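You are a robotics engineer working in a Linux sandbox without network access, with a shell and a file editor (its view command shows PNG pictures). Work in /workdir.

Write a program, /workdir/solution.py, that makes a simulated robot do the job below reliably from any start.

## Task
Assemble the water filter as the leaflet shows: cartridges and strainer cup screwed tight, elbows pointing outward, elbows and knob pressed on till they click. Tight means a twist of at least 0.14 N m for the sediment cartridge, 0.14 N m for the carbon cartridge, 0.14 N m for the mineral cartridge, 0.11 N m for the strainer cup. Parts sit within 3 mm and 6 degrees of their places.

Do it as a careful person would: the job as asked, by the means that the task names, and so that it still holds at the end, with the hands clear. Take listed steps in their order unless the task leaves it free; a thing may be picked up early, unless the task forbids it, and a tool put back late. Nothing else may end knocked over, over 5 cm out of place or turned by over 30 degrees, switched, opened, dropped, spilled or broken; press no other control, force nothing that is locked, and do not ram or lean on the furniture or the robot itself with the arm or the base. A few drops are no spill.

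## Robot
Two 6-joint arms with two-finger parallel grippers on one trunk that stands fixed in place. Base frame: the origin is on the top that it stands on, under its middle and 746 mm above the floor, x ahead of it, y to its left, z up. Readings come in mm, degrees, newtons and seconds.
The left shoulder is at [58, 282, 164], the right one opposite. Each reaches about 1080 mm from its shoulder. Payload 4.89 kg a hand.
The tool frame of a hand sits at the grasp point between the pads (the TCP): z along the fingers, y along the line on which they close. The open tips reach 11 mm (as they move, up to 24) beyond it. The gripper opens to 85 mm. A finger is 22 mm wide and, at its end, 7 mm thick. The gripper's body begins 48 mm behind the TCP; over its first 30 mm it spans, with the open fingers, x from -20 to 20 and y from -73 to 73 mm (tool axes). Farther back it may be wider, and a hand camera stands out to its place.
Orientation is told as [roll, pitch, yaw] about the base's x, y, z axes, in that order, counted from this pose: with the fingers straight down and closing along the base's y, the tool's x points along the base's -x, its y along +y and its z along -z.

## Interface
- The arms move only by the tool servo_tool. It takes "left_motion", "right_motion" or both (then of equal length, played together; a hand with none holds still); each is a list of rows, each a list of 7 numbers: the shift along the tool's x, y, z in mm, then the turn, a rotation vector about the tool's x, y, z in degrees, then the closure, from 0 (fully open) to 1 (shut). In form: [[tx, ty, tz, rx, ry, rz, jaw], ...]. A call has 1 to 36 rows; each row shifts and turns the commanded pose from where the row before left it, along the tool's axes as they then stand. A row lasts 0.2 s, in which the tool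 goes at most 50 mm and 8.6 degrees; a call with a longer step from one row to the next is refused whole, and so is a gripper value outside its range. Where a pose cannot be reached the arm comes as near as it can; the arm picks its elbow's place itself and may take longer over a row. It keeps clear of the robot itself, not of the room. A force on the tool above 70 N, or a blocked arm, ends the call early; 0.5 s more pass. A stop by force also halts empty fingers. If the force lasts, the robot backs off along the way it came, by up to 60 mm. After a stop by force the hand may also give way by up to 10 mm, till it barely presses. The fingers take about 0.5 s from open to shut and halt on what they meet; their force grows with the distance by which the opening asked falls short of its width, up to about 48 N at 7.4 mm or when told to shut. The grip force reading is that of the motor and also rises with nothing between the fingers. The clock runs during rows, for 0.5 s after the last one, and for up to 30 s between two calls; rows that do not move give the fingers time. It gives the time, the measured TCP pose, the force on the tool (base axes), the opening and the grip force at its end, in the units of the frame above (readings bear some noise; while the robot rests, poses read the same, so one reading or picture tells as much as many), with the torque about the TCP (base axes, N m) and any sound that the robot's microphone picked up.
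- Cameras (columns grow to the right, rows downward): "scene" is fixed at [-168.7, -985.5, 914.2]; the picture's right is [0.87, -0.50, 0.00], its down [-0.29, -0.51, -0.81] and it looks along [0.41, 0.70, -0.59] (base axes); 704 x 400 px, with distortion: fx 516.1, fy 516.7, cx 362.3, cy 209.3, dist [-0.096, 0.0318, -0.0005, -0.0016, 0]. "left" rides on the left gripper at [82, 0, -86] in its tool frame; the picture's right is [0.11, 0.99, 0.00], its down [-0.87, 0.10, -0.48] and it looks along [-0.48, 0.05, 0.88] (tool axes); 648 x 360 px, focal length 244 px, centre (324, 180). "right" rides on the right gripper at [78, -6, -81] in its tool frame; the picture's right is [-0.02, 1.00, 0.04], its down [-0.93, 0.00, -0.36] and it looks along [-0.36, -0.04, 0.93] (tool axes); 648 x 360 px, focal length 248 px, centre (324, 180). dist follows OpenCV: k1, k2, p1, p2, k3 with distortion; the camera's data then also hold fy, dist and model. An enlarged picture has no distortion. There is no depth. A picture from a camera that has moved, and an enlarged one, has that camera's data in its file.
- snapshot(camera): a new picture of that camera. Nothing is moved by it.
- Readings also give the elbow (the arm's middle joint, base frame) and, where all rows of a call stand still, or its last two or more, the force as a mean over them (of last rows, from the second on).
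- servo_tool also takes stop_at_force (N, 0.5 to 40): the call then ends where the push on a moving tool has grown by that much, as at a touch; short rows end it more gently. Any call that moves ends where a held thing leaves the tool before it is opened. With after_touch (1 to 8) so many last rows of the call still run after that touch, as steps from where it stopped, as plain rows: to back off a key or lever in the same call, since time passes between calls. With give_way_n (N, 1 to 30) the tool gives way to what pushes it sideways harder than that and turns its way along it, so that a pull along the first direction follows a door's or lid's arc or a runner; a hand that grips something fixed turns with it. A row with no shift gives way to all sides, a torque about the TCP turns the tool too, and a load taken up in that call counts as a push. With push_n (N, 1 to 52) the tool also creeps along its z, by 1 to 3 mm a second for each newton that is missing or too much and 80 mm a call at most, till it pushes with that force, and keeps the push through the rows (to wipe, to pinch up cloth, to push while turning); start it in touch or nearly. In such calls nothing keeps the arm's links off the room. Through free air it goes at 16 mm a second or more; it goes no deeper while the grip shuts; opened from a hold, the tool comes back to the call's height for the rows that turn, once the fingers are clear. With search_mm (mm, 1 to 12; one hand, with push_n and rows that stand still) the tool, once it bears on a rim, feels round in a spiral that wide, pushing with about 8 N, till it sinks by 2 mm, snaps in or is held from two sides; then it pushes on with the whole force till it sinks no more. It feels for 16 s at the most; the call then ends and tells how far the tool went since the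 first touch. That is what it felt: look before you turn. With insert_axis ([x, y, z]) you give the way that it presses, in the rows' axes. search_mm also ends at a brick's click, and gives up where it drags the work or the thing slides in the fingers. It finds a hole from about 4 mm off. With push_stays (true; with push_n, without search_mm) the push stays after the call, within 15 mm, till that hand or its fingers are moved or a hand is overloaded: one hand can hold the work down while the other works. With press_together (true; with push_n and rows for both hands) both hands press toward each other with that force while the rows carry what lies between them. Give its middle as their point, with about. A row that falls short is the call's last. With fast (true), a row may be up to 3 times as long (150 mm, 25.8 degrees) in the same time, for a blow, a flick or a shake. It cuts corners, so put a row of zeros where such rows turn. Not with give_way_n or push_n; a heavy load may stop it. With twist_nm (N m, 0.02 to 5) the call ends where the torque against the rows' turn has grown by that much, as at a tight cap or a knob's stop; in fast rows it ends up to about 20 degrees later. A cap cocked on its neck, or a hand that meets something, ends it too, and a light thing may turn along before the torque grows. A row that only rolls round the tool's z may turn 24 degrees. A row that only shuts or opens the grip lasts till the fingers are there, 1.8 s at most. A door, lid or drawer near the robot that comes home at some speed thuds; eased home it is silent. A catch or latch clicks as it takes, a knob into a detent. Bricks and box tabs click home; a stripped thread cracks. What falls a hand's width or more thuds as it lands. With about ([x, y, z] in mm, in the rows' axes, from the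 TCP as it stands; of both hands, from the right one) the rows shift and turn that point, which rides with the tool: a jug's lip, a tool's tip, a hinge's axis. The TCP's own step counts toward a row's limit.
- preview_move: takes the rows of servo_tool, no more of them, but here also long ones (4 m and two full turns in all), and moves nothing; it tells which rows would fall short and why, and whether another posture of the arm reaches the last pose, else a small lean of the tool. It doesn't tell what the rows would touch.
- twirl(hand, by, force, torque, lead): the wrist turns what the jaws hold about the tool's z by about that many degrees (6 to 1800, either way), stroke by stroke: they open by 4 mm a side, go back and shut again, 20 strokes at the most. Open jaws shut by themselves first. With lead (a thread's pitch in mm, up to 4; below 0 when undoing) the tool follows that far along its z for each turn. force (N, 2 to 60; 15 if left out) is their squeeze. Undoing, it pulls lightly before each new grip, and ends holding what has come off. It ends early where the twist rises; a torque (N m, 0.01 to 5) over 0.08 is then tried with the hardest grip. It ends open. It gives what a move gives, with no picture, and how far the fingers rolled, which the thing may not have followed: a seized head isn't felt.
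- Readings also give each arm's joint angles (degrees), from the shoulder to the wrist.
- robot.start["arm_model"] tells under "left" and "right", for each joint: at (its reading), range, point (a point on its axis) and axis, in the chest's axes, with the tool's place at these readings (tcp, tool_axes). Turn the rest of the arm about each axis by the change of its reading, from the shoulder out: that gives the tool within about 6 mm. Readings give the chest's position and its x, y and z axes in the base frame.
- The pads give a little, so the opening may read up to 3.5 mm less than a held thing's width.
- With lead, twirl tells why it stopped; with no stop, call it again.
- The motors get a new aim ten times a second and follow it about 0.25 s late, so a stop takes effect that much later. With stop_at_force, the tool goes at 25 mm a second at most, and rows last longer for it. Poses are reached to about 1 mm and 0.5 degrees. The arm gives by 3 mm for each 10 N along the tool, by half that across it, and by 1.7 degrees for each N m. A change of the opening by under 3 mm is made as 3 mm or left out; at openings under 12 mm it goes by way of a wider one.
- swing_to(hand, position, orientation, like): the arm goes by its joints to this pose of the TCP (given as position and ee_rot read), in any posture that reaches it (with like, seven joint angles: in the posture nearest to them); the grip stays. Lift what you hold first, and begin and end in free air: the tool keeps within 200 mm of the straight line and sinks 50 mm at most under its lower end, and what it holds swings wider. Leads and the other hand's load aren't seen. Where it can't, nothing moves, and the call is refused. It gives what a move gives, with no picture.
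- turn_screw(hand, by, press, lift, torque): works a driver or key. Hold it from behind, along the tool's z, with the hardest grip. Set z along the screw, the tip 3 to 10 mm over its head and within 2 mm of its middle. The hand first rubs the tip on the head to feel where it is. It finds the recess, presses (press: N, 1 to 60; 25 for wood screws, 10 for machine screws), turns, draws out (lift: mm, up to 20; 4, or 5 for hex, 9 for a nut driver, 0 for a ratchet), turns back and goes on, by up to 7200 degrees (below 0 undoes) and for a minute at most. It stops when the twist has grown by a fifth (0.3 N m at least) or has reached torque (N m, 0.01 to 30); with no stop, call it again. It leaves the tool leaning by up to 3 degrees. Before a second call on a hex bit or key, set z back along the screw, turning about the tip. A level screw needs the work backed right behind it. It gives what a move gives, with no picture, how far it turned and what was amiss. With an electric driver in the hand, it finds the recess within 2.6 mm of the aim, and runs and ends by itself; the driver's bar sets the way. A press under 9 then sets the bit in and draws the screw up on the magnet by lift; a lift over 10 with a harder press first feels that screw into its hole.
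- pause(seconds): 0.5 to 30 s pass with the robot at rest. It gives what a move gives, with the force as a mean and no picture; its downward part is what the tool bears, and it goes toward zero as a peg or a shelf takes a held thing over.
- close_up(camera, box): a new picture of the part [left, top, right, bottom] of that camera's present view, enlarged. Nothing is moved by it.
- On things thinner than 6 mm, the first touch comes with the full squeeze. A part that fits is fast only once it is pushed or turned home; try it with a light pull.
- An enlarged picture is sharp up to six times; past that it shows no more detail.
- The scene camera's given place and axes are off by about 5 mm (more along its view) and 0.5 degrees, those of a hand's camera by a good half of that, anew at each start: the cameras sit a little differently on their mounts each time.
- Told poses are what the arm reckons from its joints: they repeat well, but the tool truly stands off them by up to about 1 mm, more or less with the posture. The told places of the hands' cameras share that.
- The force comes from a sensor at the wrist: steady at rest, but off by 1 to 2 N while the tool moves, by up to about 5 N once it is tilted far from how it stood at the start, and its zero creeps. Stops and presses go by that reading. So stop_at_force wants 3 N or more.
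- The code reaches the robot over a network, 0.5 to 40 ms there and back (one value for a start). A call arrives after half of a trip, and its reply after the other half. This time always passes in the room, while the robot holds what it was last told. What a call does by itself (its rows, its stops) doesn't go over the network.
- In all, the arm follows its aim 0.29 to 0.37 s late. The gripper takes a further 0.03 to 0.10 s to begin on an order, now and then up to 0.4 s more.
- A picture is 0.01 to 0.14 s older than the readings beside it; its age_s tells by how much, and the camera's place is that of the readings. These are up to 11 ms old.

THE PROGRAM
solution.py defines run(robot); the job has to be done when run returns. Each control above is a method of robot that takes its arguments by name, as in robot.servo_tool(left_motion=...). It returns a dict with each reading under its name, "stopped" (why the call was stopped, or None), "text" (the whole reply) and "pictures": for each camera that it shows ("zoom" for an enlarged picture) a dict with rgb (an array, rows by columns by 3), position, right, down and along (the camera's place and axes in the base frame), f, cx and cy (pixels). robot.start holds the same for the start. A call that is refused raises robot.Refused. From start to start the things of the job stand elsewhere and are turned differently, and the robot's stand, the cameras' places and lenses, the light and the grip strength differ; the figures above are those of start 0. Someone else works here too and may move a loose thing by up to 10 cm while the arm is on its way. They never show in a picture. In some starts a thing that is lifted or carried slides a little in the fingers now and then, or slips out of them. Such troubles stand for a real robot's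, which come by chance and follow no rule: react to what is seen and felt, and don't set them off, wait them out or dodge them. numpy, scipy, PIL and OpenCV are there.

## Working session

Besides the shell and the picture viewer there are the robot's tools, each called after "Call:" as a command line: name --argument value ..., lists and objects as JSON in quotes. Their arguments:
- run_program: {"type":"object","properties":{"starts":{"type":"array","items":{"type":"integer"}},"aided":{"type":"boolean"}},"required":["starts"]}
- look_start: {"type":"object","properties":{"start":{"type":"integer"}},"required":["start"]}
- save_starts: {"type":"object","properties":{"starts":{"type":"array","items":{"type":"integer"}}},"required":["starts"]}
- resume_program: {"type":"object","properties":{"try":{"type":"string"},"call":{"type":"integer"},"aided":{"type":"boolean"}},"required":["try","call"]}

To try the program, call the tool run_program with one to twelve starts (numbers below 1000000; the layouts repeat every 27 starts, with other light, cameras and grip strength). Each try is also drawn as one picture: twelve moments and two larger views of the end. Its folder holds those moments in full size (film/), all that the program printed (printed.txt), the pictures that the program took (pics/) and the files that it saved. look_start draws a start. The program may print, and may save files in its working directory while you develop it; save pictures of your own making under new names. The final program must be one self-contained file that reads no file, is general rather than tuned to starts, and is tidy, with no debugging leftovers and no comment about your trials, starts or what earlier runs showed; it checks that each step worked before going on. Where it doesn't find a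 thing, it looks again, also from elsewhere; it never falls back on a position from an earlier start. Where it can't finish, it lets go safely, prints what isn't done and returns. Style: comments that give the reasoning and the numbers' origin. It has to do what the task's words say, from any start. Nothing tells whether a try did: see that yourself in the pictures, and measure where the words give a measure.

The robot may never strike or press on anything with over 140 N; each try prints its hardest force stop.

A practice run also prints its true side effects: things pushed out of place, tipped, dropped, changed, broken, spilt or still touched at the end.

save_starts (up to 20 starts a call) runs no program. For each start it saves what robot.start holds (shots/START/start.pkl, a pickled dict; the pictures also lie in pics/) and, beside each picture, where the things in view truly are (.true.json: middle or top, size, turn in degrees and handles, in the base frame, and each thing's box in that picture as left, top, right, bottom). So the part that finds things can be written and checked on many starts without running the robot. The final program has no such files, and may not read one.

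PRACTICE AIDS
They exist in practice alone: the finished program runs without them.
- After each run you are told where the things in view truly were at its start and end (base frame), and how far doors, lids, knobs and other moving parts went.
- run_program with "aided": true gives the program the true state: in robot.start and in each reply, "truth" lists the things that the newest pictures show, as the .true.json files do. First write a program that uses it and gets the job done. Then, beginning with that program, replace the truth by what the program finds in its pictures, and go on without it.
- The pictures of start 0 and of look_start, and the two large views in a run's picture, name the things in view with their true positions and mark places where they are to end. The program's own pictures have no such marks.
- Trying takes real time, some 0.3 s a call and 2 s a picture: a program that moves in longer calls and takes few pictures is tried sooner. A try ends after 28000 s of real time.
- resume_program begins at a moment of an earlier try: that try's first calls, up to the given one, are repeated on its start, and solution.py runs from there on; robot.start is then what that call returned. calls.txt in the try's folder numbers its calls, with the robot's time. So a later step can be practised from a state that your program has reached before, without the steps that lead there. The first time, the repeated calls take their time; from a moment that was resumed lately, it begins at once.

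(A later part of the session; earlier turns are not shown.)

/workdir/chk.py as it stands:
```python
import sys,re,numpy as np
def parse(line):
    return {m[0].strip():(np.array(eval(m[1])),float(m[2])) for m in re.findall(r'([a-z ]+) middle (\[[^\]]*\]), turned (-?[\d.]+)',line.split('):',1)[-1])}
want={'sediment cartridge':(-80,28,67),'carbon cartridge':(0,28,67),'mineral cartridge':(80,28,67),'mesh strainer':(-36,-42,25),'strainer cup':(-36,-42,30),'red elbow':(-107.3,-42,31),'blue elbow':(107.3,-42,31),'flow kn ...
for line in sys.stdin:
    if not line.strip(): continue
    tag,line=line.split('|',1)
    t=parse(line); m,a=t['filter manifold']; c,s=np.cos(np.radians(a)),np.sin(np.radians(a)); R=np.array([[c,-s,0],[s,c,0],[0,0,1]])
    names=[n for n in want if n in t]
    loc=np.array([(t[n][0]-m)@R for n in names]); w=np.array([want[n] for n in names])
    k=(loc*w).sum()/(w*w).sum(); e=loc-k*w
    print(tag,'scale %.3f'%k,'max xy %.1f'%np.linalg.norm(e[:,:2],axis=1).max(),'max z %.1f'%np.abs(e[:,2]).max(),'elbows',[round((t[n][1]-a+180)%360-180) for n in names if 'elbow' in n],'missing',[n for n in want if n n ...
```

Call:
run_program --starts '[676,685,692,693,694,695]'

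```text
start 676: the program ran to its end; ended at 1541 s after 876 calls; force stops 0; side effects: none; picture: runs/069_start676/film.png
truly, at the start (base frame, mm): filter manifold middle [212.0, -68.0, 25.0], turned 178.0 degrees; mesh strainer middle [291.0, -269.0, 25.0], turned -180.0 degrees; sediment cartridge middle [228.0, 225.0, 67.0], turned 131.0 degrees; carbon cartridge middle [330.0, 246.0, 34.0], turned -116.0 degrees; mineral cartridge middle [151.0, 177.0, 33.0], turned 153.0 degrees; strainer cup middle [259.0, -217.0, 26.0], turned -165.0 degrees; red elbow middle [163.0, -205.0, 19.0], turned -153.0 degrees; blue elbow middle [363.0, -279.0, 10.0], turned 148.0 degrees; flow knob middle [160.0, -327.0, 22.0], turned 80.0 degrees; water filter leaflet middle [524.0, 0.0, 131.0], turned -96.0 degrees; fittings board middle [224.0, -255.0, 8.0], turned -84.0 degrees; cartridge board middle [227.0, 225.0, 8.0], turned -88.0 degrees
truly, at the end (base frame, mm): filter manifold middle [217.0, -91.0, 25.0], turned -173.0 degrees; mesh strainer middle [251.0, -42.0, 52.0], turned -174.0 degrees; sediment cartridge middle [306.0, -111.0, 97.0], turned 17.0 degrees; carbon cartridge middle [221.0, -121.0, 97.0], turned 12.0 degrees; mineral cartridge middle [136.0, -131.0, 97.0], turned -66.0 degrees; strainer cup middle [250.0, -42.0, 58.0], turned -32.0 degrees; red elbow middle [326.0, -33.0, 59.0], turned -174.0 degrees; blue elbow middle [98.0, -60.0, 59.0], turned -173.0 degrees; flow knob middle [174.0, -51.0, 52.0], turned 69.0 degrees
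The filter is assembled.

start 685: the program ran to its end; ended at 1605 s after 864 calls; force stops 0; side effects: none; picture: runs/069_start685/film.png
truly, at the start (base frame, mm): filter manifold middle [282.0, 137.0, 20.0], turned 177.0 degrees; mesh strainer middle [339.0, -82.0, 20.0], turned -44.0 degrees; sediment cartridge middle [252.0, 353.0, 57.0], turned 61.0 degrees; carbon cartridge middle [368.0, 272.0, 20.0], turned -58.0 degrees; mineral cartridge middle [171.0, 312.0, 28.0], turned 41.0 degrees; strainer cup middle [431.0, -83.0, 17.0], turned 51.0 degrees; red elbow middle [265.0, -76.0, 15.0], turned 77.0 degrees; blue elbow middle [426.0, -149.0, 12.0], turned 2.0 degrees; flow knob middle [300.0, -143.0, 18.0], turned -126.0 degrees; cartridge board middle [252.0, 353.0, 5.0], turned -75.0 degrees
truly, at the end (base frame, mm): filter manifold middle [281.0, 135.0, 20.0], turned 177.0 degrees; mesh strainer middle [317.0, 172.0, 44.0], turned -17.0 degrees; sediment cartridge middle [354.0, 105.0, 83.0], turned -33.0 degrees; carbon cartridge middle [280.0, 109.0, 83.0], turned 29.0 degrees; mineral cartridge middle [206.0, 114.0, 83.0], turned -114.0 degrees; strainer cup middle [317.0, 172.0, 48.0], turned -52.0 degrees; red elbow middle [383.0, 169.0, 49.0], turned 177.0 degrees; blue elbow middle [184.0, 180.0, 49.0], turned 177.0 degrees; flow knob middle [250.0, 176.0, 44.0], turned -89.0 degrees
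Setback: stopped in row 5 (left hand): the held thing left the tool; the commanded pose is now the measured one.
The filter is assembled.

start 692: the program ran to its end; ended at 1281 s after 750 calls; force stops 0; side effects: none; picture: runs/069_start692/film.png
truly, at the start (base frame, mm): filter manifold middle [252.0, 28.0, 13.0], turned -180.0 degrees; mesh strainer middle [297.0, -240.0, 13.0], turned -86.0 degrees; sediment cartridge middle [309.0, 190.0, 21.0], turned 9.0 degrees; carbon cartridge middle [373.0, 360.0, 12.0], turned -88.0 degrees; mineral cartridge middle [53.0, 249.0, 12.0], turned -24.0 degrees; strainer cup middle [268.0, -120.0, 6.0], turned 76.0 degrees; red elbow middle [359.0, -227.0, 0.0], turned 126.0 degrees; blue elbow middle [358.0, -275.0, 0.0], turned -93.0 degrees; water filter leaflet middle [530.0, -38.0, 123.0], turned -98.0 degrees; cartridge board middle [253.0, 232.0, -2.0], turned -101.0 degrees; fittings board middle [219.0, -223.0, -2.0], turned -96.0 degrees
truly, at the end (base frame, mm): filter manifold middle [251.0, 30.0, 13.0], turned -179.0 degrees; mesh strainer middle [284.0, 69.0, 36.0], turned -34.0 degrees; sediment cartridge middle [326.0, 5.0, 75.0], turned 161.0 degrees; carbon cartridge middle [252.0, 4.0, 75.0], turned -80.0 degrees; mineral cartridge middle [178.0, 2.0, 75.0], turned -23.0 degrees; strainer cup middle [284.0, 69.0, 41.0], turned 23.0 degrees; red elbow middle [350.0, 71.0, 42.0], turned -179.0 degrees; blue elbow middle [152.0, 67.0, 42.0], turned -178.0 degrees; flow knob middle [217.0, 68.0, 37.0], turned -37.0 degrees
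The filter is assembled.

start 693: the program ran to its end; ended at 1203 s after 714 calls; force stops 0; side effects: none; picture: runs/069_start693/film.png
truly, at the start (base frame, mm): filter manifold middle [387.0, 41.0, 15.0], turned -90.0 degrees; mesh strainer middle [496.0, -113.0, 6.0], turned 12.0 degrees; sediment cartridge middle [341.0, 223.0, 19.0], turned -142.0 degrees; carbon cartridge middle [380.0, 329.0, 23.0], turned 27.0 degrees; mineral cartridge middle [228.0, 227.0, 23.0], turned 85.0 degrees; strainer cup middle [377.0, -242.0, 16.0], turned -35.0 degrees; red elbow middle [413.0, -195.0, 10.0], turned 160.0 degrees; blue elbow middle [497.0, -162.0, 1.0], turned 18.0 degrees; flow knob middle [263.0, -260.0, 12.0], turned 175.0 degrees; water filter leaflet middle [619.0, 82.0, 124.0], turned -84.0 degrees; fittings board middle [352.0, -193.0, -1.0], turned -91.0 degrees; cartridge board middle [284.0, 283.0, -1.0], turned -74.0 degrees
truly, at the end (base frame, mm): filter manifold middle [387.0, 42.0, 15.0], turned -90.0 degrees; mesh strainer middle [346.0, 76.0, 39.0], turned 33.0 degrees; sediment cartridge middle [414.0, 119.0, 80.0], turned 21.0 degrees; carbon cartridge middle [414.0, 42.0, 80.0], turned -29.0 degrees; mineral cartridge middle [414.0, -36.0, 80.0], turned 172.0 degrees; strainer cup middle [346.0, 76.0, 44.0], turned -5.0 degrees; red elbow middle [346.0, 145.0, 45.0], turned -89.0 degrees; blue elbow middle [347.0, -62.0, 45.0], turned -90.0 degrees; flow knob middle [346.0, 7.0, 39.0], turned -165.0 degrees
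The filter is assembled.

start 694: the program ran to its end; ended at 1344 s after 767 calls; force stops 0; side effects: none; picture: runs/069_start694/film.png
truly, at the start (base frame, mm): filter manifold middle [319.0, 153.0, 18.0], turned -88.0 degrees; mesh strainer middle [371.0, -53.0, 18.0], turned 10.0 degrees; sediment cartridge middle [231.0, 351.0, 25.0], turned 55.0 degrees; carbon cartridge middle [402.0, 312.0, 16.0], turned -86.0 degrees; mineral cartridge middle [395.0, 413.0, 24.0], turned -65.0 degrees; strainer cup middle [422.0, -125.0, 18.0], turned 1.0 degrees; red elbow middle [280.0, -30.0, 12.0], turned 92.0 degrees; blue elbow middle [418.0, -11.0, 6.0], turned 148.0 degrees; flow knob middle [264.0, -99.0, 15.0], turned -45.0 degrees; water filter leaflet middle [594.0, 204.0, 125.0], turned -88.0 degrees; fittings board middle [321.0, -95.0, 1.0], turned -94.0 degrees; cartridge board middle [267.0, 389.0, 1.0], turned -95.0 degrees
truly, at the end (base frame, mm): filter manifold middle [319.0, 155.0, 18.0], turned -87.0 degrees; mesh strainer middle [276.0, 189.0, 43.0], turned 43.0 degrees; sediment cartridge middle [343.0, 237.0, 85.0], turned -158.0 degrees; carbon cartridge middle [347.0, 157.0, 85.0], turned -86.0 degrees; mineral cartridge middle [352.0, 77.0, 85.0], turned 66.0 degrees; strainer cup middle [275.0, 189.0, 48.0], turned -77.0 degrees; red elbow middle [271.0, 260.0, 49.0], turned -86.0 degrees; blue elbow middle [284.0, 46.0, 49.0], turned -87.0 degrees; flow knob middle [279.0, 117.0, 43.0], turned -32.0 degrees
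The filter is assembled.

start 695: the program ran to its end; ended at 1979 s after 1170 calls; force stops 0; side effects: none; picture: runs/069_start695/film.png
truly, at the start (base frame, mm): filter manifold middle [304.0, -64.0, 24.0], turned 0.0 degrees; mesh strainer middle [415.0, -264.0, 24.0], turned -2.0 degrees; sediment cartridge middle [321.0, 165.0, 31.0], turned 68.0 degrees; carbon cartridge middle [374.0, 244.0, 31.0], turned 154.0 degrees; mineral cartridge middle [234.0, 147.0, 29.0], turned -43.0 degrees; strainer cup middle [353.0, -186.0, 24.0], turned -65.0 degrees; red elbow middle [223.0, -192.0, 13.0], turned 173.0 degrees; blue elbow middle [430.0, -208.0, 12.0], turned -174.0 degrees; flow knob middle [252.0, -285.0, 21.0], turned 72.0 degrees; water filter leaflet middle [551.0, 45.0, 131.0], turned -89.0 degrees; cartridge board middle [309.0, 207.0, 7.0], turned -95.0 degrees; fittings board middle [323.0, -256.0, 7.0], turned -78.0 degrees
truly, at the end (base frame, mm): filter manifold middle [303.0, -63.0, 24.0], turned 1.0 degrees; mesh strainer middle [267.0, -106.0, 49.0], turned 31.0 degrees; sediment cartridge middle [221.0, -35.0, 92.0], turned 32.0 degrees; carbon cartridge middle [303.0, -34.0, 92.0], turned 60.0 degrees; mineral cartridge middle [384.0, -33.0, 92.0], turned 35.0 degrees; strainer cup middle [267.0, -106.0, 54.0], turned -101.0 degrees; red elbow middle [194.0, -107.0, 55.0], turned 0.0 degrees; blue elbow middle [413.0, -104.0, 55.0], turned 0.0 degrees; flow knob middle [340.0, -105.0, 49.0], turned 83.0 degrees
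Setback: the sediment cartridge slipped out.
Setback: stopped in row 16 (right hand): the held thing left the tool; the commanded pose is now the measured one.
Setback: the strainer cup is not where it was thought to be.
Setback: stopped in row 13 (left hand): the held thing left the tool; the commanded pose is now the measured one.
Setback: stopped in row 19 (right hand): the held thing left the tool; the commanded pose is now the measured one.
The filter is assembled.
```

```bash
cd /workdir; python chk.py <<'EOF'
676|filter manifold middle [217.0, -91.0, 25.0], turned -173.0 degrees; mesh strainer middle [251.0, -42.0, 52.0], turned -174.0 degrees; sediment cartridge middle [306.0, -111.0, 97.0], turned 17.0 degrees; carbon cartridge middle [221.0, -121.0, 97.0], turned 12.0 degrees; mineral cartridge middle [136.0, -131.0, 97.0], turned -66.0 degrees; strainer cup middle [250.0, -42.0, 58.0], turned -32.0 degrees; red elbow middle [326.0, -33.0, 59.0], turned -174.0 degrees; blue elbow middle [98.0, -60.0, 59.0], turned -173.0 degrees; flow knob middle [174.0, -51.0, 52.0], turned 69.0 degrees
685|filter manifold middle [281.0, 135.0, 20.0], turned 177.0 degrees; mesh strainer middle [317.0, 172.0, 44.0], turned -17.0 degrees; sediment cartridge middle [354.0, 105.0, 83.0], turned -33.0 degrees; carbon cartridge middle [280.0, 109.0, 83.0], turned 29.0 degrees; mineral cartridge middle [206.0, 114.0, 83.0], turned -114.0 degrees; strainer cup middle [317.0, 172.0, 48.0], turned -52.0 degrees; red elbow middle [383.0, 169.0, 49.0], turned 177.0 degrees; blue elbow middle [184.0, 180.0, 49.0], turned 177.0 degrees; flow knob middle [250.0, 176.0, 44.0], turned -89.0 degrees
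692|filter manifold middle [251.0, 30.0, 13.0], turned -179.0 degrees; mesh strainer middle [284.0, 69.0, 36.0], turned -34.0 degrees; sediment cartridge middle [326.0, 5.0, 75.0], turned 161.0 degrees; carbon cartridge middle [252.0, 4.0, 75.0], turned -80.0 degrees; mineral cartridge middle [178.0, 2.0, 75.0], turned -23.0 degrees; strainer cup middle [284.0, 69.0, 41.0], turned 23.0 degrees; red elbow middle [350.0, 71.0, 42.0], turned -179.0 degrees; blue elbow middle [152.0, 67.0, 42.0], turned -178.0 degrees; flow knob middle [217.0, 68.0, 37.0], turned -37.0 degrees
693|filter manifold middle [387.0, 42.0, 15.0], turned -90.0 degrees; mesh strainer middle [346.0, 76.0, 39.0], turned 33.0 degrees; sediment cartridge middle [414.0, 119.0, 80.0], turned 21.0 degrees; carbon cartridge middle [414.0, 42.0, 80.0], turned -29.0 degrees; mineral cartridge middle [414.0, -36.0, 80.0], turned 172.0 degrees; strainer cup middle [346.0, 76.0, 44.0], turned -5.0 degrees; red elbow middle [346.0, 145.0, 45.0], turned -89.0 degrees; blue elbow middle [347.0, -62.0, 45.0], turned -90.0 degrees; flow knob middle [346.0, 7.0, 39.0], turned -165.0 degrees
694|filter manifold middle [319.0, 155.0, 18.0], turned -87.0 degrees; mesh strainer middle [276.0, 189.0, 43.0], turned 43.0 degrees; sediment cartridge middle [343.0, 237.0, 85.0], turned -158.0 degrees; carbon cartridge middle [347.0, 157.0, 85.0], turned -86.0 degrees; mineral cartridge middle [352.0, 77.0, 85.0], turned 66.0 degrees; strainer cup middle [275.0, 189.0, 48.0], turned -77.0 degrees; red elbow middle [271.0, 260.0, 49.0], turned -86.0 degrees; blue elbow middle [284.0, 46.0, 49.0], turned -87.0 degrees; flow knob middle [279.0, 117.0, 43.0], turned -32.0 degrees
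695|filter manifold middle [303.0, -63.0, 24.0], turned 1.0 degrees; mesh strainer middle [267.0, -106.0, 49.0], turned 31.0 degrees; sediment cartridge middle [221.0, -35.0, 92.0], turned 32.0 degrees; carbon cartridge middle [303.0, -34.0, 92.0], turned 60.0 degrees; mineral cartridge middle [384.0, -33.0, 92.0], turned 35.0 degrees; strainer cup middle [267.0, -106.0, 54.0], turned -101.0 degrees; red elbow middle [194.0, -107.0, 55.0], turned 0.0 degrees; blue elbow middle [413.0, -104.0, 55.0], turned 0.0 degrees; flow knob middle [340.0, -105.0, 49.0], turned 83.0 degrees
EOF
```

```text
676 scale 1.072 max xy 1.2 max z 0.8 elbows [-1, 0] missing []
685 scale 0.932 max xy 1.4 max z 0.7 elbows [0, 0] missing []
692 scale 0.926 max xy 1.0 max z 0.9 elbows [0, 1] missing []
693 scale 0.967 max xy 0.9 max z 0.2 elbows [1, 0] missing []
694 scale 1.000 max xy 1.3 max z 0.0 elbows [1, 0] missing []
695 scale 1.017 max xy 1.0 max z 0.5 elbows [-1, -1] missing []
```

Call:
run_program --starts '[697,698,704,707,710,716]'

```text
start 697: the program ran to its end; ended at 1551 s after 914 calls; force stops 0; side effects: none; picture: runs/070_start697/film.png
truly, at the start (base frame, mm): filter manifold middle [302.0, 7.0, 19.0], turned 7.0 degrees; mesh strainer middle [457.0, -243.0, 10.0], turned 112.0 degrees; sediment cartridge middle [293.0, 202.0, 28.0], turned 159.0 degrees; carbon cartridge middle [358.0, 284.0, 28.0], turned -137.0 degrees; mineral cartridge middle [194.0, 216.0, 28.0], turned 83.0 degrees; strainer cup middle [334.0, -124.0, 15.0], turned 112.0 degrees; red elbow middle [271.0, -134.0, 4.0], turned -1.0 degrees; blue elbow middle [430.0, -113.0, 4.0], turned -80.0 degrees; flow knob middle [212.0, -306.0, 16.0], turned -171.0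 degrees; water filter leaflet middle [559.0, 12.0, 126.0], turned -83.0 degrees; fittings board middle [315.0, -233.0, 2.0], turned -88.0 degrees; cartridge board middle [266.0, 247.0, 2.0], turned -91.0 degrees
truly, at the end (base frame, mm): filter manifold middle [303.0, 8.0, 19.0], turned 7.0 degrees; mesh strainer middle [271.0, -39.0, 45.0], turned 148.0 degrees; sediment cartridge middle [218.0, 27.0, 88.0], turned -136.0 degrees; carbon cartridge middle [299.0, 36.0, 88.0], turned -51.0 degrees; mineral cartridge middle [381.0, 46.0, 88.0], turned 82.0 degrees; strainer cup middle [271.0, -39.0, 50.0], turned -129.0 degrees; red elbow middle [199.0, -48.0, 51.0], turned 7.0 degrees; blue elbow middle [417.0, -22.0, 51.0], turned 8.0 degrees; flow knob middle [344.0, -31.0, 45.0], turned 76.0 degrees
Setback: the mineral cartridge is not where it was thought to be.
Setback: the red elbow is not where it was thought to be.
The filter is assembled.

start 698: the program ran to its end; ended at 1650 s after 916 calls; force stops 0; side effects: none; picture: runs/070_start698/film.png
truly, at the start (base frame, mm): filter manifold middle [289.0, 56.0, 16.0], turned 154.0 degrees; mesh strainer middle [444.0, -153.0, 8.0], turned 127.0 degrees; sediment cartridge middle [248.0, 277.0, 52.0], turned 76.0 degrees; carbon cartridge middle [413.0, 305.0, 15.0], turned 20.0 degrees; mineral cartridge middle [134.0, 250.0, 19.0], turned -109.0 degrees; strainer cup middle [271.0, -155.0, 16.0], turned 168.0 degrees; red elbow middle [211.0, -119.0, 4.0], turned 86.0 degrees; blue elbow middle [428.0, -243.0, 2.0], turned -120.0 degrees; flow knob middle [278.0, -191.0, 13.0], turned -135.0 degrees; water filter leaflet middle [571.0, 66.0, 125.0], turned -84.0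 degrees; fittings board middle [309.0, -197.0, 1.0], turned -86.0 degrees
truly, at the end (base frame, mm): filter manifold middle [289.0, 57.0, 16.0], turned 154.0 degrees; mesh strainer middle [336.0, 78.0, 39.0], turned 162.0 degrees; sediment cartridge middle [344.0, 2.0, 78.0], turned 95.0 degrees; carbon cartridge middle [278.0, 34.0, 78.0], turned 68.0 degrees; mineral cartridge middle [211.0, 66.0, 78.0], turned -108.0 degrees; strainer cup middle [336.0, 78.0, 44.0], turned 58.0 degrees; red elbow middle [395.0, 49.0, 45.0], turned 154.0 degrees; blue elbow middle [216.0, 135.0, 45.0], turned 154.0 degrees; flow knob middle [276.0, 107.0, 39.0], turned -100.0 degrees
Setback: stopped in row 6 (left hand): the held thing left the tool; the commanded pose is now the measured one.
Setback: the fingers missed the blue elbow.
The filter is assembled.

start 704: the program ran to its end; ended at 1462 s after 834 calls; force stops 0; side effects: none; picture: runs/070_start704/film.png
truly, at the start (base frame, mm): filter manifold middle [250.0, 117.0, 22.0], turned 3.0 degrees; mesh strainer middle [295.0, -39.0, 22.0], turned -8.0 degrees; sediment cartridge middle [259.0, 354.0, 60.0], turned 87.0 degrees; carbon cartridge middle [410.0, 252.0, 20.0], turned -51.0 degrees; mineral cartridge middle [179.0, 290.0, 27.0], turned -43.0 degrees; strainer cup middle [368.0, -37.0, 22.0], turned -62.0 degrees; red elbow middle [448.0, -101.0, 7.0], turned 82.0 degrees; blue elbow middle [421.0, -177.0, 7.0], turned -122.0 degrees; flow knob middle [287.0, -172.0, 19.0], turned 26.0 degrees; cartridge board middle [259.0, 354.0, 5.0], turned -90.0 degrees; water filter leaflet middle [571.0, 147.0, 129.0], turned -83.0 degrees; fittings board middle [303.0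, -104.0, 5.0], turned -78.0 degrees
truly, at the end (base frame, mm): filter manifold middle [248.0, 118.0, 22.0], turned 3.0 degrees; mesh strainer middle [215.0, 74.0, 46.0], turned 17.0 degrees; sediment cartridge middle [167.0, 141.0, 88.0], turned -31.0 degrees; carbon cartridge middle [246.0, 146.0, 88.0], turned 176.0 degrees; mineral cartridge middle [326.0, 150.0, 88.0], turned -22.0 degrees; strainer cup middle [214.0, 74.0, 52.0], turned 160.0 degrees; red elbow middle [144.0, 70.0, 53.0], turned 3.0 degrees; blue elbow middle [357.0, 82.0, 53.0], turned 3.0 degrees; flow knob middle [286.0, 78.0, 47.0], turned 59.0 degrees
Setback: the fingers missed the blue elbow.
The filter is assembled.

start 707: the program ran to its end; ended at 1474 s after 851 calls; force stops 0; side effects: none; picture: runs/070_start707/film.png
truly, at the start (base frame, mm): filter manifold middle [327.0, 51.0, 16.0], turned -7.0 degrees; mesh strainer middle [226.0, -71.0, 16.0], turned -118.0 degrees; sediment cartridge middle [359.0, 311.0, 24.0], turned 170.0 degrees; carbon cartridge middle [444.0, 381.0, 24.0], turned 167.0 degrees; mineral cartridge middle [244.0, 322.0, 24.0], turned 59.0 degrees; strainer cup middle [460.0, -149.0, 12.0], turned 91.0 degrees; red elbow middle [419.0, -115.0, 6.0], turned 60.0 degrees; blue elbow middle [309.0, -79.0, 10.0], turned -66.0 degrees; flow knob middle [210.0, -168.0, 13.0], turned -59.0 degrees; water filter leaflet middle [601.0, 92.0, 124.0], turned -95.0 degrees; cartridge board middle [327.0, 353.0, 0.0], turned -93.0 degrees; fittings board middle [306.0, -133.0, 0.0], turned -96.0 degrees
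truly, at the end (base frame, mm): filter manifold middle [325.0, 51.0, 16.0], turned -7.0 degrees; mesh strainer middle [286.0, 15.0, 40.0], turned -127.0 degrees; sediment cartridge middle [251.0, 88.0, 82.0], turned -7.0 degrees; carbon cartridge middle [328.0, 78.0, 82.0], turned -100.0 degrees; mineral cartridge middle [406.0, 69.0, 82.0], turned -134.0 degrees; strainer cup middle [285.0, 15.0, 45.0], turned -40.0 degrees; red elbow middle [216.0, 23.0, 46.0], turned -7.0 degrees; blue elbow middle [424.0, -2.0, 46.0], turned -7.0 degrees; flow knob middle [355.0, 6.0, 41.0], turned -47.0 degrees
Setback: stopped in row 22 (left hand): the held thing left the tool; the commanded pose is now the measured one.
The filter is assembled.

start 710: the program ran to its end; ended at 1452 s after 833 calls; force stops 0; side effects: none; picture: runs/070_start710/film.png
truly, at the start (base frame, mm): filter manifold middle [275.0, 138.0, 16.0], turned 180.0 degrees; mesh strainer middle [432.0, -131.0, 7.0], turned -142.0 degrees; sediment cartridge middle [324.0, 385.0, 24.0], turned -125.0 degrees; carbon cartridge middle [437.0, 288.0, 15.0], turned -157.0 degrees; mineral cartridge middle [224.0, 314.0, 23.0], turned 24.0 degrees; strainer cup middle [344.0, -25.0, 8.0], turned 1.0 degrees; red elbow middle [396.0, -202.0, 3.0], turned -67.0 degrees; blue elbow middle [324.0, -91.0, 10.0], turned -162.0 degrees; water filter leaflet middle [580.0, 94.0, 124.0], turned -94.0 degrees; fittings board middle [276.0, -146.0, 0.0], turned -93.0 degrees; cartridge board middle [328.0, 352.0, 0.0], turned -85.0 degrees
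truly, at the end (base frame, mm): filter manifold middle [273.0, 136.0, 16.0], turned 180.0 degrees; mesh strainer middle [309.0, 177.0, 41.0], turned -99.0 degrees; sediment cartridge middle [352.0, 108.0, 82.0], turned 112.0 degrees; carbon cartridge middle [273.0, 108.0, 82.0], turned 97.0 degrees; mineral cartridge middle [195.0, 109.0, 82.0], turned 68.0 degrees; strainer cup middle [309.0, 177.0, 46.0], turned 130.0 degrees; red elbow middle [379.0, 177.0, 47.0], turned 179.0 degrees; blue elbow middle [168.0, 178.0, 47.0], turned -180.0 degrees; flow knob middle [238.0, 177.0, 41.0], turned 143.0 degrees
Setback: stopped in row 15 (left hand): the held thing left the tool; the commanded pose is now the measured one.
The filter is assembled.

start 716: the program ran to its end; ended at 1337 s after 759 calls; force stops 0; side effects: none; picture: runs/070_start716/film.png
truly, at the start (base frame, mm): filter manifold middle [337.0, 28.0, 20.0], turned 5.0 degrees; mesh strainer middle [383.0, -183.0, 20.0], turned 13.0 degrees; sediment cartridge middle [355.0, 293.0, 28.0], turned -11.0 degrees; carbon cartridge middle [477.0, 272.0, 19.0], turned 6.0 degrees; mineral cartridge middle [197.0, 141.0, 19.0], turned 78.0 degrees; strainer cup middle [340.0, -72.0, 11.0], turned 54.0 degrees; red elbow middle [477.0, -192.0, 5.0], turned 50.0 degrees; blue elbow middle [336.0, -191.0, 14.0], turned -84.0 degrees; flow knob middle [280.0, -223.0, 17.0], turned -44.0 degrees; water filter leaflet middle [610.0, 93.0, 127.0], turned -84.0 degrees; fittings board middle [340.0, -188.0, 3.0], turned -85.0 degrees; cartridge board middle [310.0, 265.0, 3.0], turned -88.0 degrees
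truly, at the end (base frame, mm): filter manifold middle [336.0, 28.0, 20.0], turned 5.0 degrees; mesh strainer middle [303.0, -17.0, 45.0], turned 68.0 degrees; sediment cartridge middle [253.0, 50.0, 88.0], turned 59.0 degrees; carbon cartridge middle [334.0, 57.0, 88.0], turned 6.0 degrees; mineral cartridge middle [415.0, 64.0, 88.0], turned -101.0 degrees; strainer cup middle [303.0, -17.0, 51.0], turned -63.0 degrees; red elbow middle [231.0, -24.0, 52.0], turned 4.0 degrees; blue elbow middle [449.0, -5.0, 52.0], turned 6.0 degrees; flow knob middle [376.0, -11.0, 45.0], turned -17.0 degrees
The filter is assembled.
```

```bash
cd /workdir; python chk.py <<'EOF'
697|filter manifold middle [303.0, 8.0, 19.0], turned 7.0 degrees; mesh strainer middle [271.0, -39.0, 45.0], turned 148.0 degrees; sediment cartridge middle [218.0, 27.0, 88.0], turned -136.0 degrees; carbon cartridge middle [299.0, 36.0, 88.0], turned -51.0 degrees; mineral cartridge middle [381.0, 46.0, 88.0], turned 82.0 degrees; strainer cup middle [271.0, -39.0, 50.0], turned -129.0 degrees; red elbow middle [199.0, -48.0, 51.0], turned 7.0 degrees; blue elbow middle [417.0, -22.0, 51.0], turned 8.0 degrees; flow knob middle [344.0, -31.0, 45.0], turned 76.0 degrees
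698|filter manifold middle [289.0, 57.0, 16.0], turned 154.0 degrees; mesh strainer middle [336.0, 78.0, 39.0], turned 162.0 degrees; sediment cartridge middle [344.0, 2.0, 78.0], turned 95.0 degrees; carbon cartridge middle [278.0, 34.0, 78.0], turned 68.0 degrees; mineral cartridge middle [211.0, 66.0, 78.0], turned -108.0 degrees; strainer cup middle [336.0, 78.0, 44.0], turned 58.0 degrees; red elbow middle [395.0, 49.0, 45.0], turned 154.0 degrees; blue elbow middle [216.0, 135.0, 45.0], turned 154.0 degrees; flow knob middle [276.0, 107.0, 39.0], turned -100.0 degrees
704|filter manifold middle [248.0, 118.0, 22.0], turned 3.0 degrees; mesh strainer middle [215.0, 74.0, 46.0], turned 17.0 degrees; sediment cartridge middle [167.0, 141.0, 88.0], turned -31.0 degrees; carbon cartridge middle [246.0, 146.0, 88.0], turned 176.0 degrees; mineral cartridge middle [326.0, 150.0, 88.0], turned -22.0 degrees; strainer cup middle [214.0, 74.0, 52.0], turned 160.0 degrees; red elbow middle [144.0, 70.0, 53.0], turned 3.0 degrees; blue elbow middle [357.0, 82.0, 53.0], turned 3.0 degrees; flow knob middle [286.0, 78.0, 47.0], turned 59.0 degrees
707|filter manifold middle [325.0, 51.0, 16.0], turned -7.0 degrees; mesh strainer middle [286.0, 15.0, 40.0], turned -127.0 degrees; sediment cartridge middle [251.0, 88.0, 82.0], turned -7.0 degrees; carbon cartridge middle [328.0, 78.0, 82.0], turned -100.0 degrees; mineral cartridge middle [406.0, 69.0, 82.0], turned -134.0 degrees; strainer cup middle [285.0, 15.0, 45.0], turned -40.0 degrees; red elbow middle [216.0, 23.0, 46.0], turned -7.0 degrees; blue elbow middle [424.0, -2.0, 46.0], turned -7.0 degrees; flow knob middle [355.0, 6.0, 41.0], turned -47.0 degrees
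710|filter manifold middle [273.0, 136.0, 16.0], turned 180.0 degrees; mesh strainer middle [309.0, 177.0, 41.0], turned -99.0 degrees; sediment cartridge middle [352.0, 108.0, 82.0], turned 112.0 degrees; carbon cartridge middle [273.0, 108.0, 82.0], turned 97.0 degrees; mineral cartridge middle [195.0, 109.0, 82.0], turned 68.0 degrees; strainer cup middle [309.0, 177.0, 46.0], turned 130.0 degrees; red elbow middle [379.0, 177.0, 47.0], turned 179.0 degrees; blue elbow middle [168.0, 178.0, 47.0], turned -180.0 degrees; flow knob middle [238.0, 177.0, 41.0], turned 143.0 degrees
716|filter manifold middle [336.0, 28.0, 20.0], turned 5.0 degrees; mesh strainer middle [303.0, -17.0, 45.0], turned 68.0 degrees; sediment cartridge middle [253.0, 50.0, 88.0], turned 59.0 degrees; carbon cartridge middle [334.0, 57.0, 88.0], turned 6.0 degrees; mineral cartridge middle [415.0, 64.0, 88.0], turned -101.0 degrees; strainer cup middle [303.0, -17.0, 51.0], turned -63.0 degrees; red elbow middle [231.0, -24.0, 52.0], turned 4.0 degrees; blue elbow middle [449.0, -5.0, 52.0], turned 6.0 degrees; flow knob middle [376.0, -11.0, 45.0], turned -17.0 degrees
EOF
cmp solution.py runs/070_start716/solution.py && cmp solution.py runs/069_start676/solution.py && echo "tested file"; cat runs/069_*/printed.txt runs/070_*/printed.txt | sed -E 's/.*(left the tool|slipped out).*/slip/; s/.*fingers missed.*/miss/; s/.*not where.*/moved/' | sort | uniq -c; grep -nE "pickle|truth|[^_]open\(" solution.py
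```

```text
697 scale 1.026 max xy 1.2 max z 0.3 elbows [0, 1] missing []
698 scale 0.925 max xy 0.9 max z 0.3 elbows [0, 0] missing []
704 scale 0.993 max xy 0.8 max z 0.8 elbows [0, 0] missing []
707 scale 0.977 max xy 1.0 max z 0.6 elbows [0, 0] missing []
710 scale 0.985 max xy 0.9 max z 0.5 elbows [-1, 0] missing []
716 scale 1.017 max xy 0.9 max z 0.5 elbows [-1, 1] missing []
tested file
     12 The filter is assembled.
      2 miss
      3 moved
      8 slip
```

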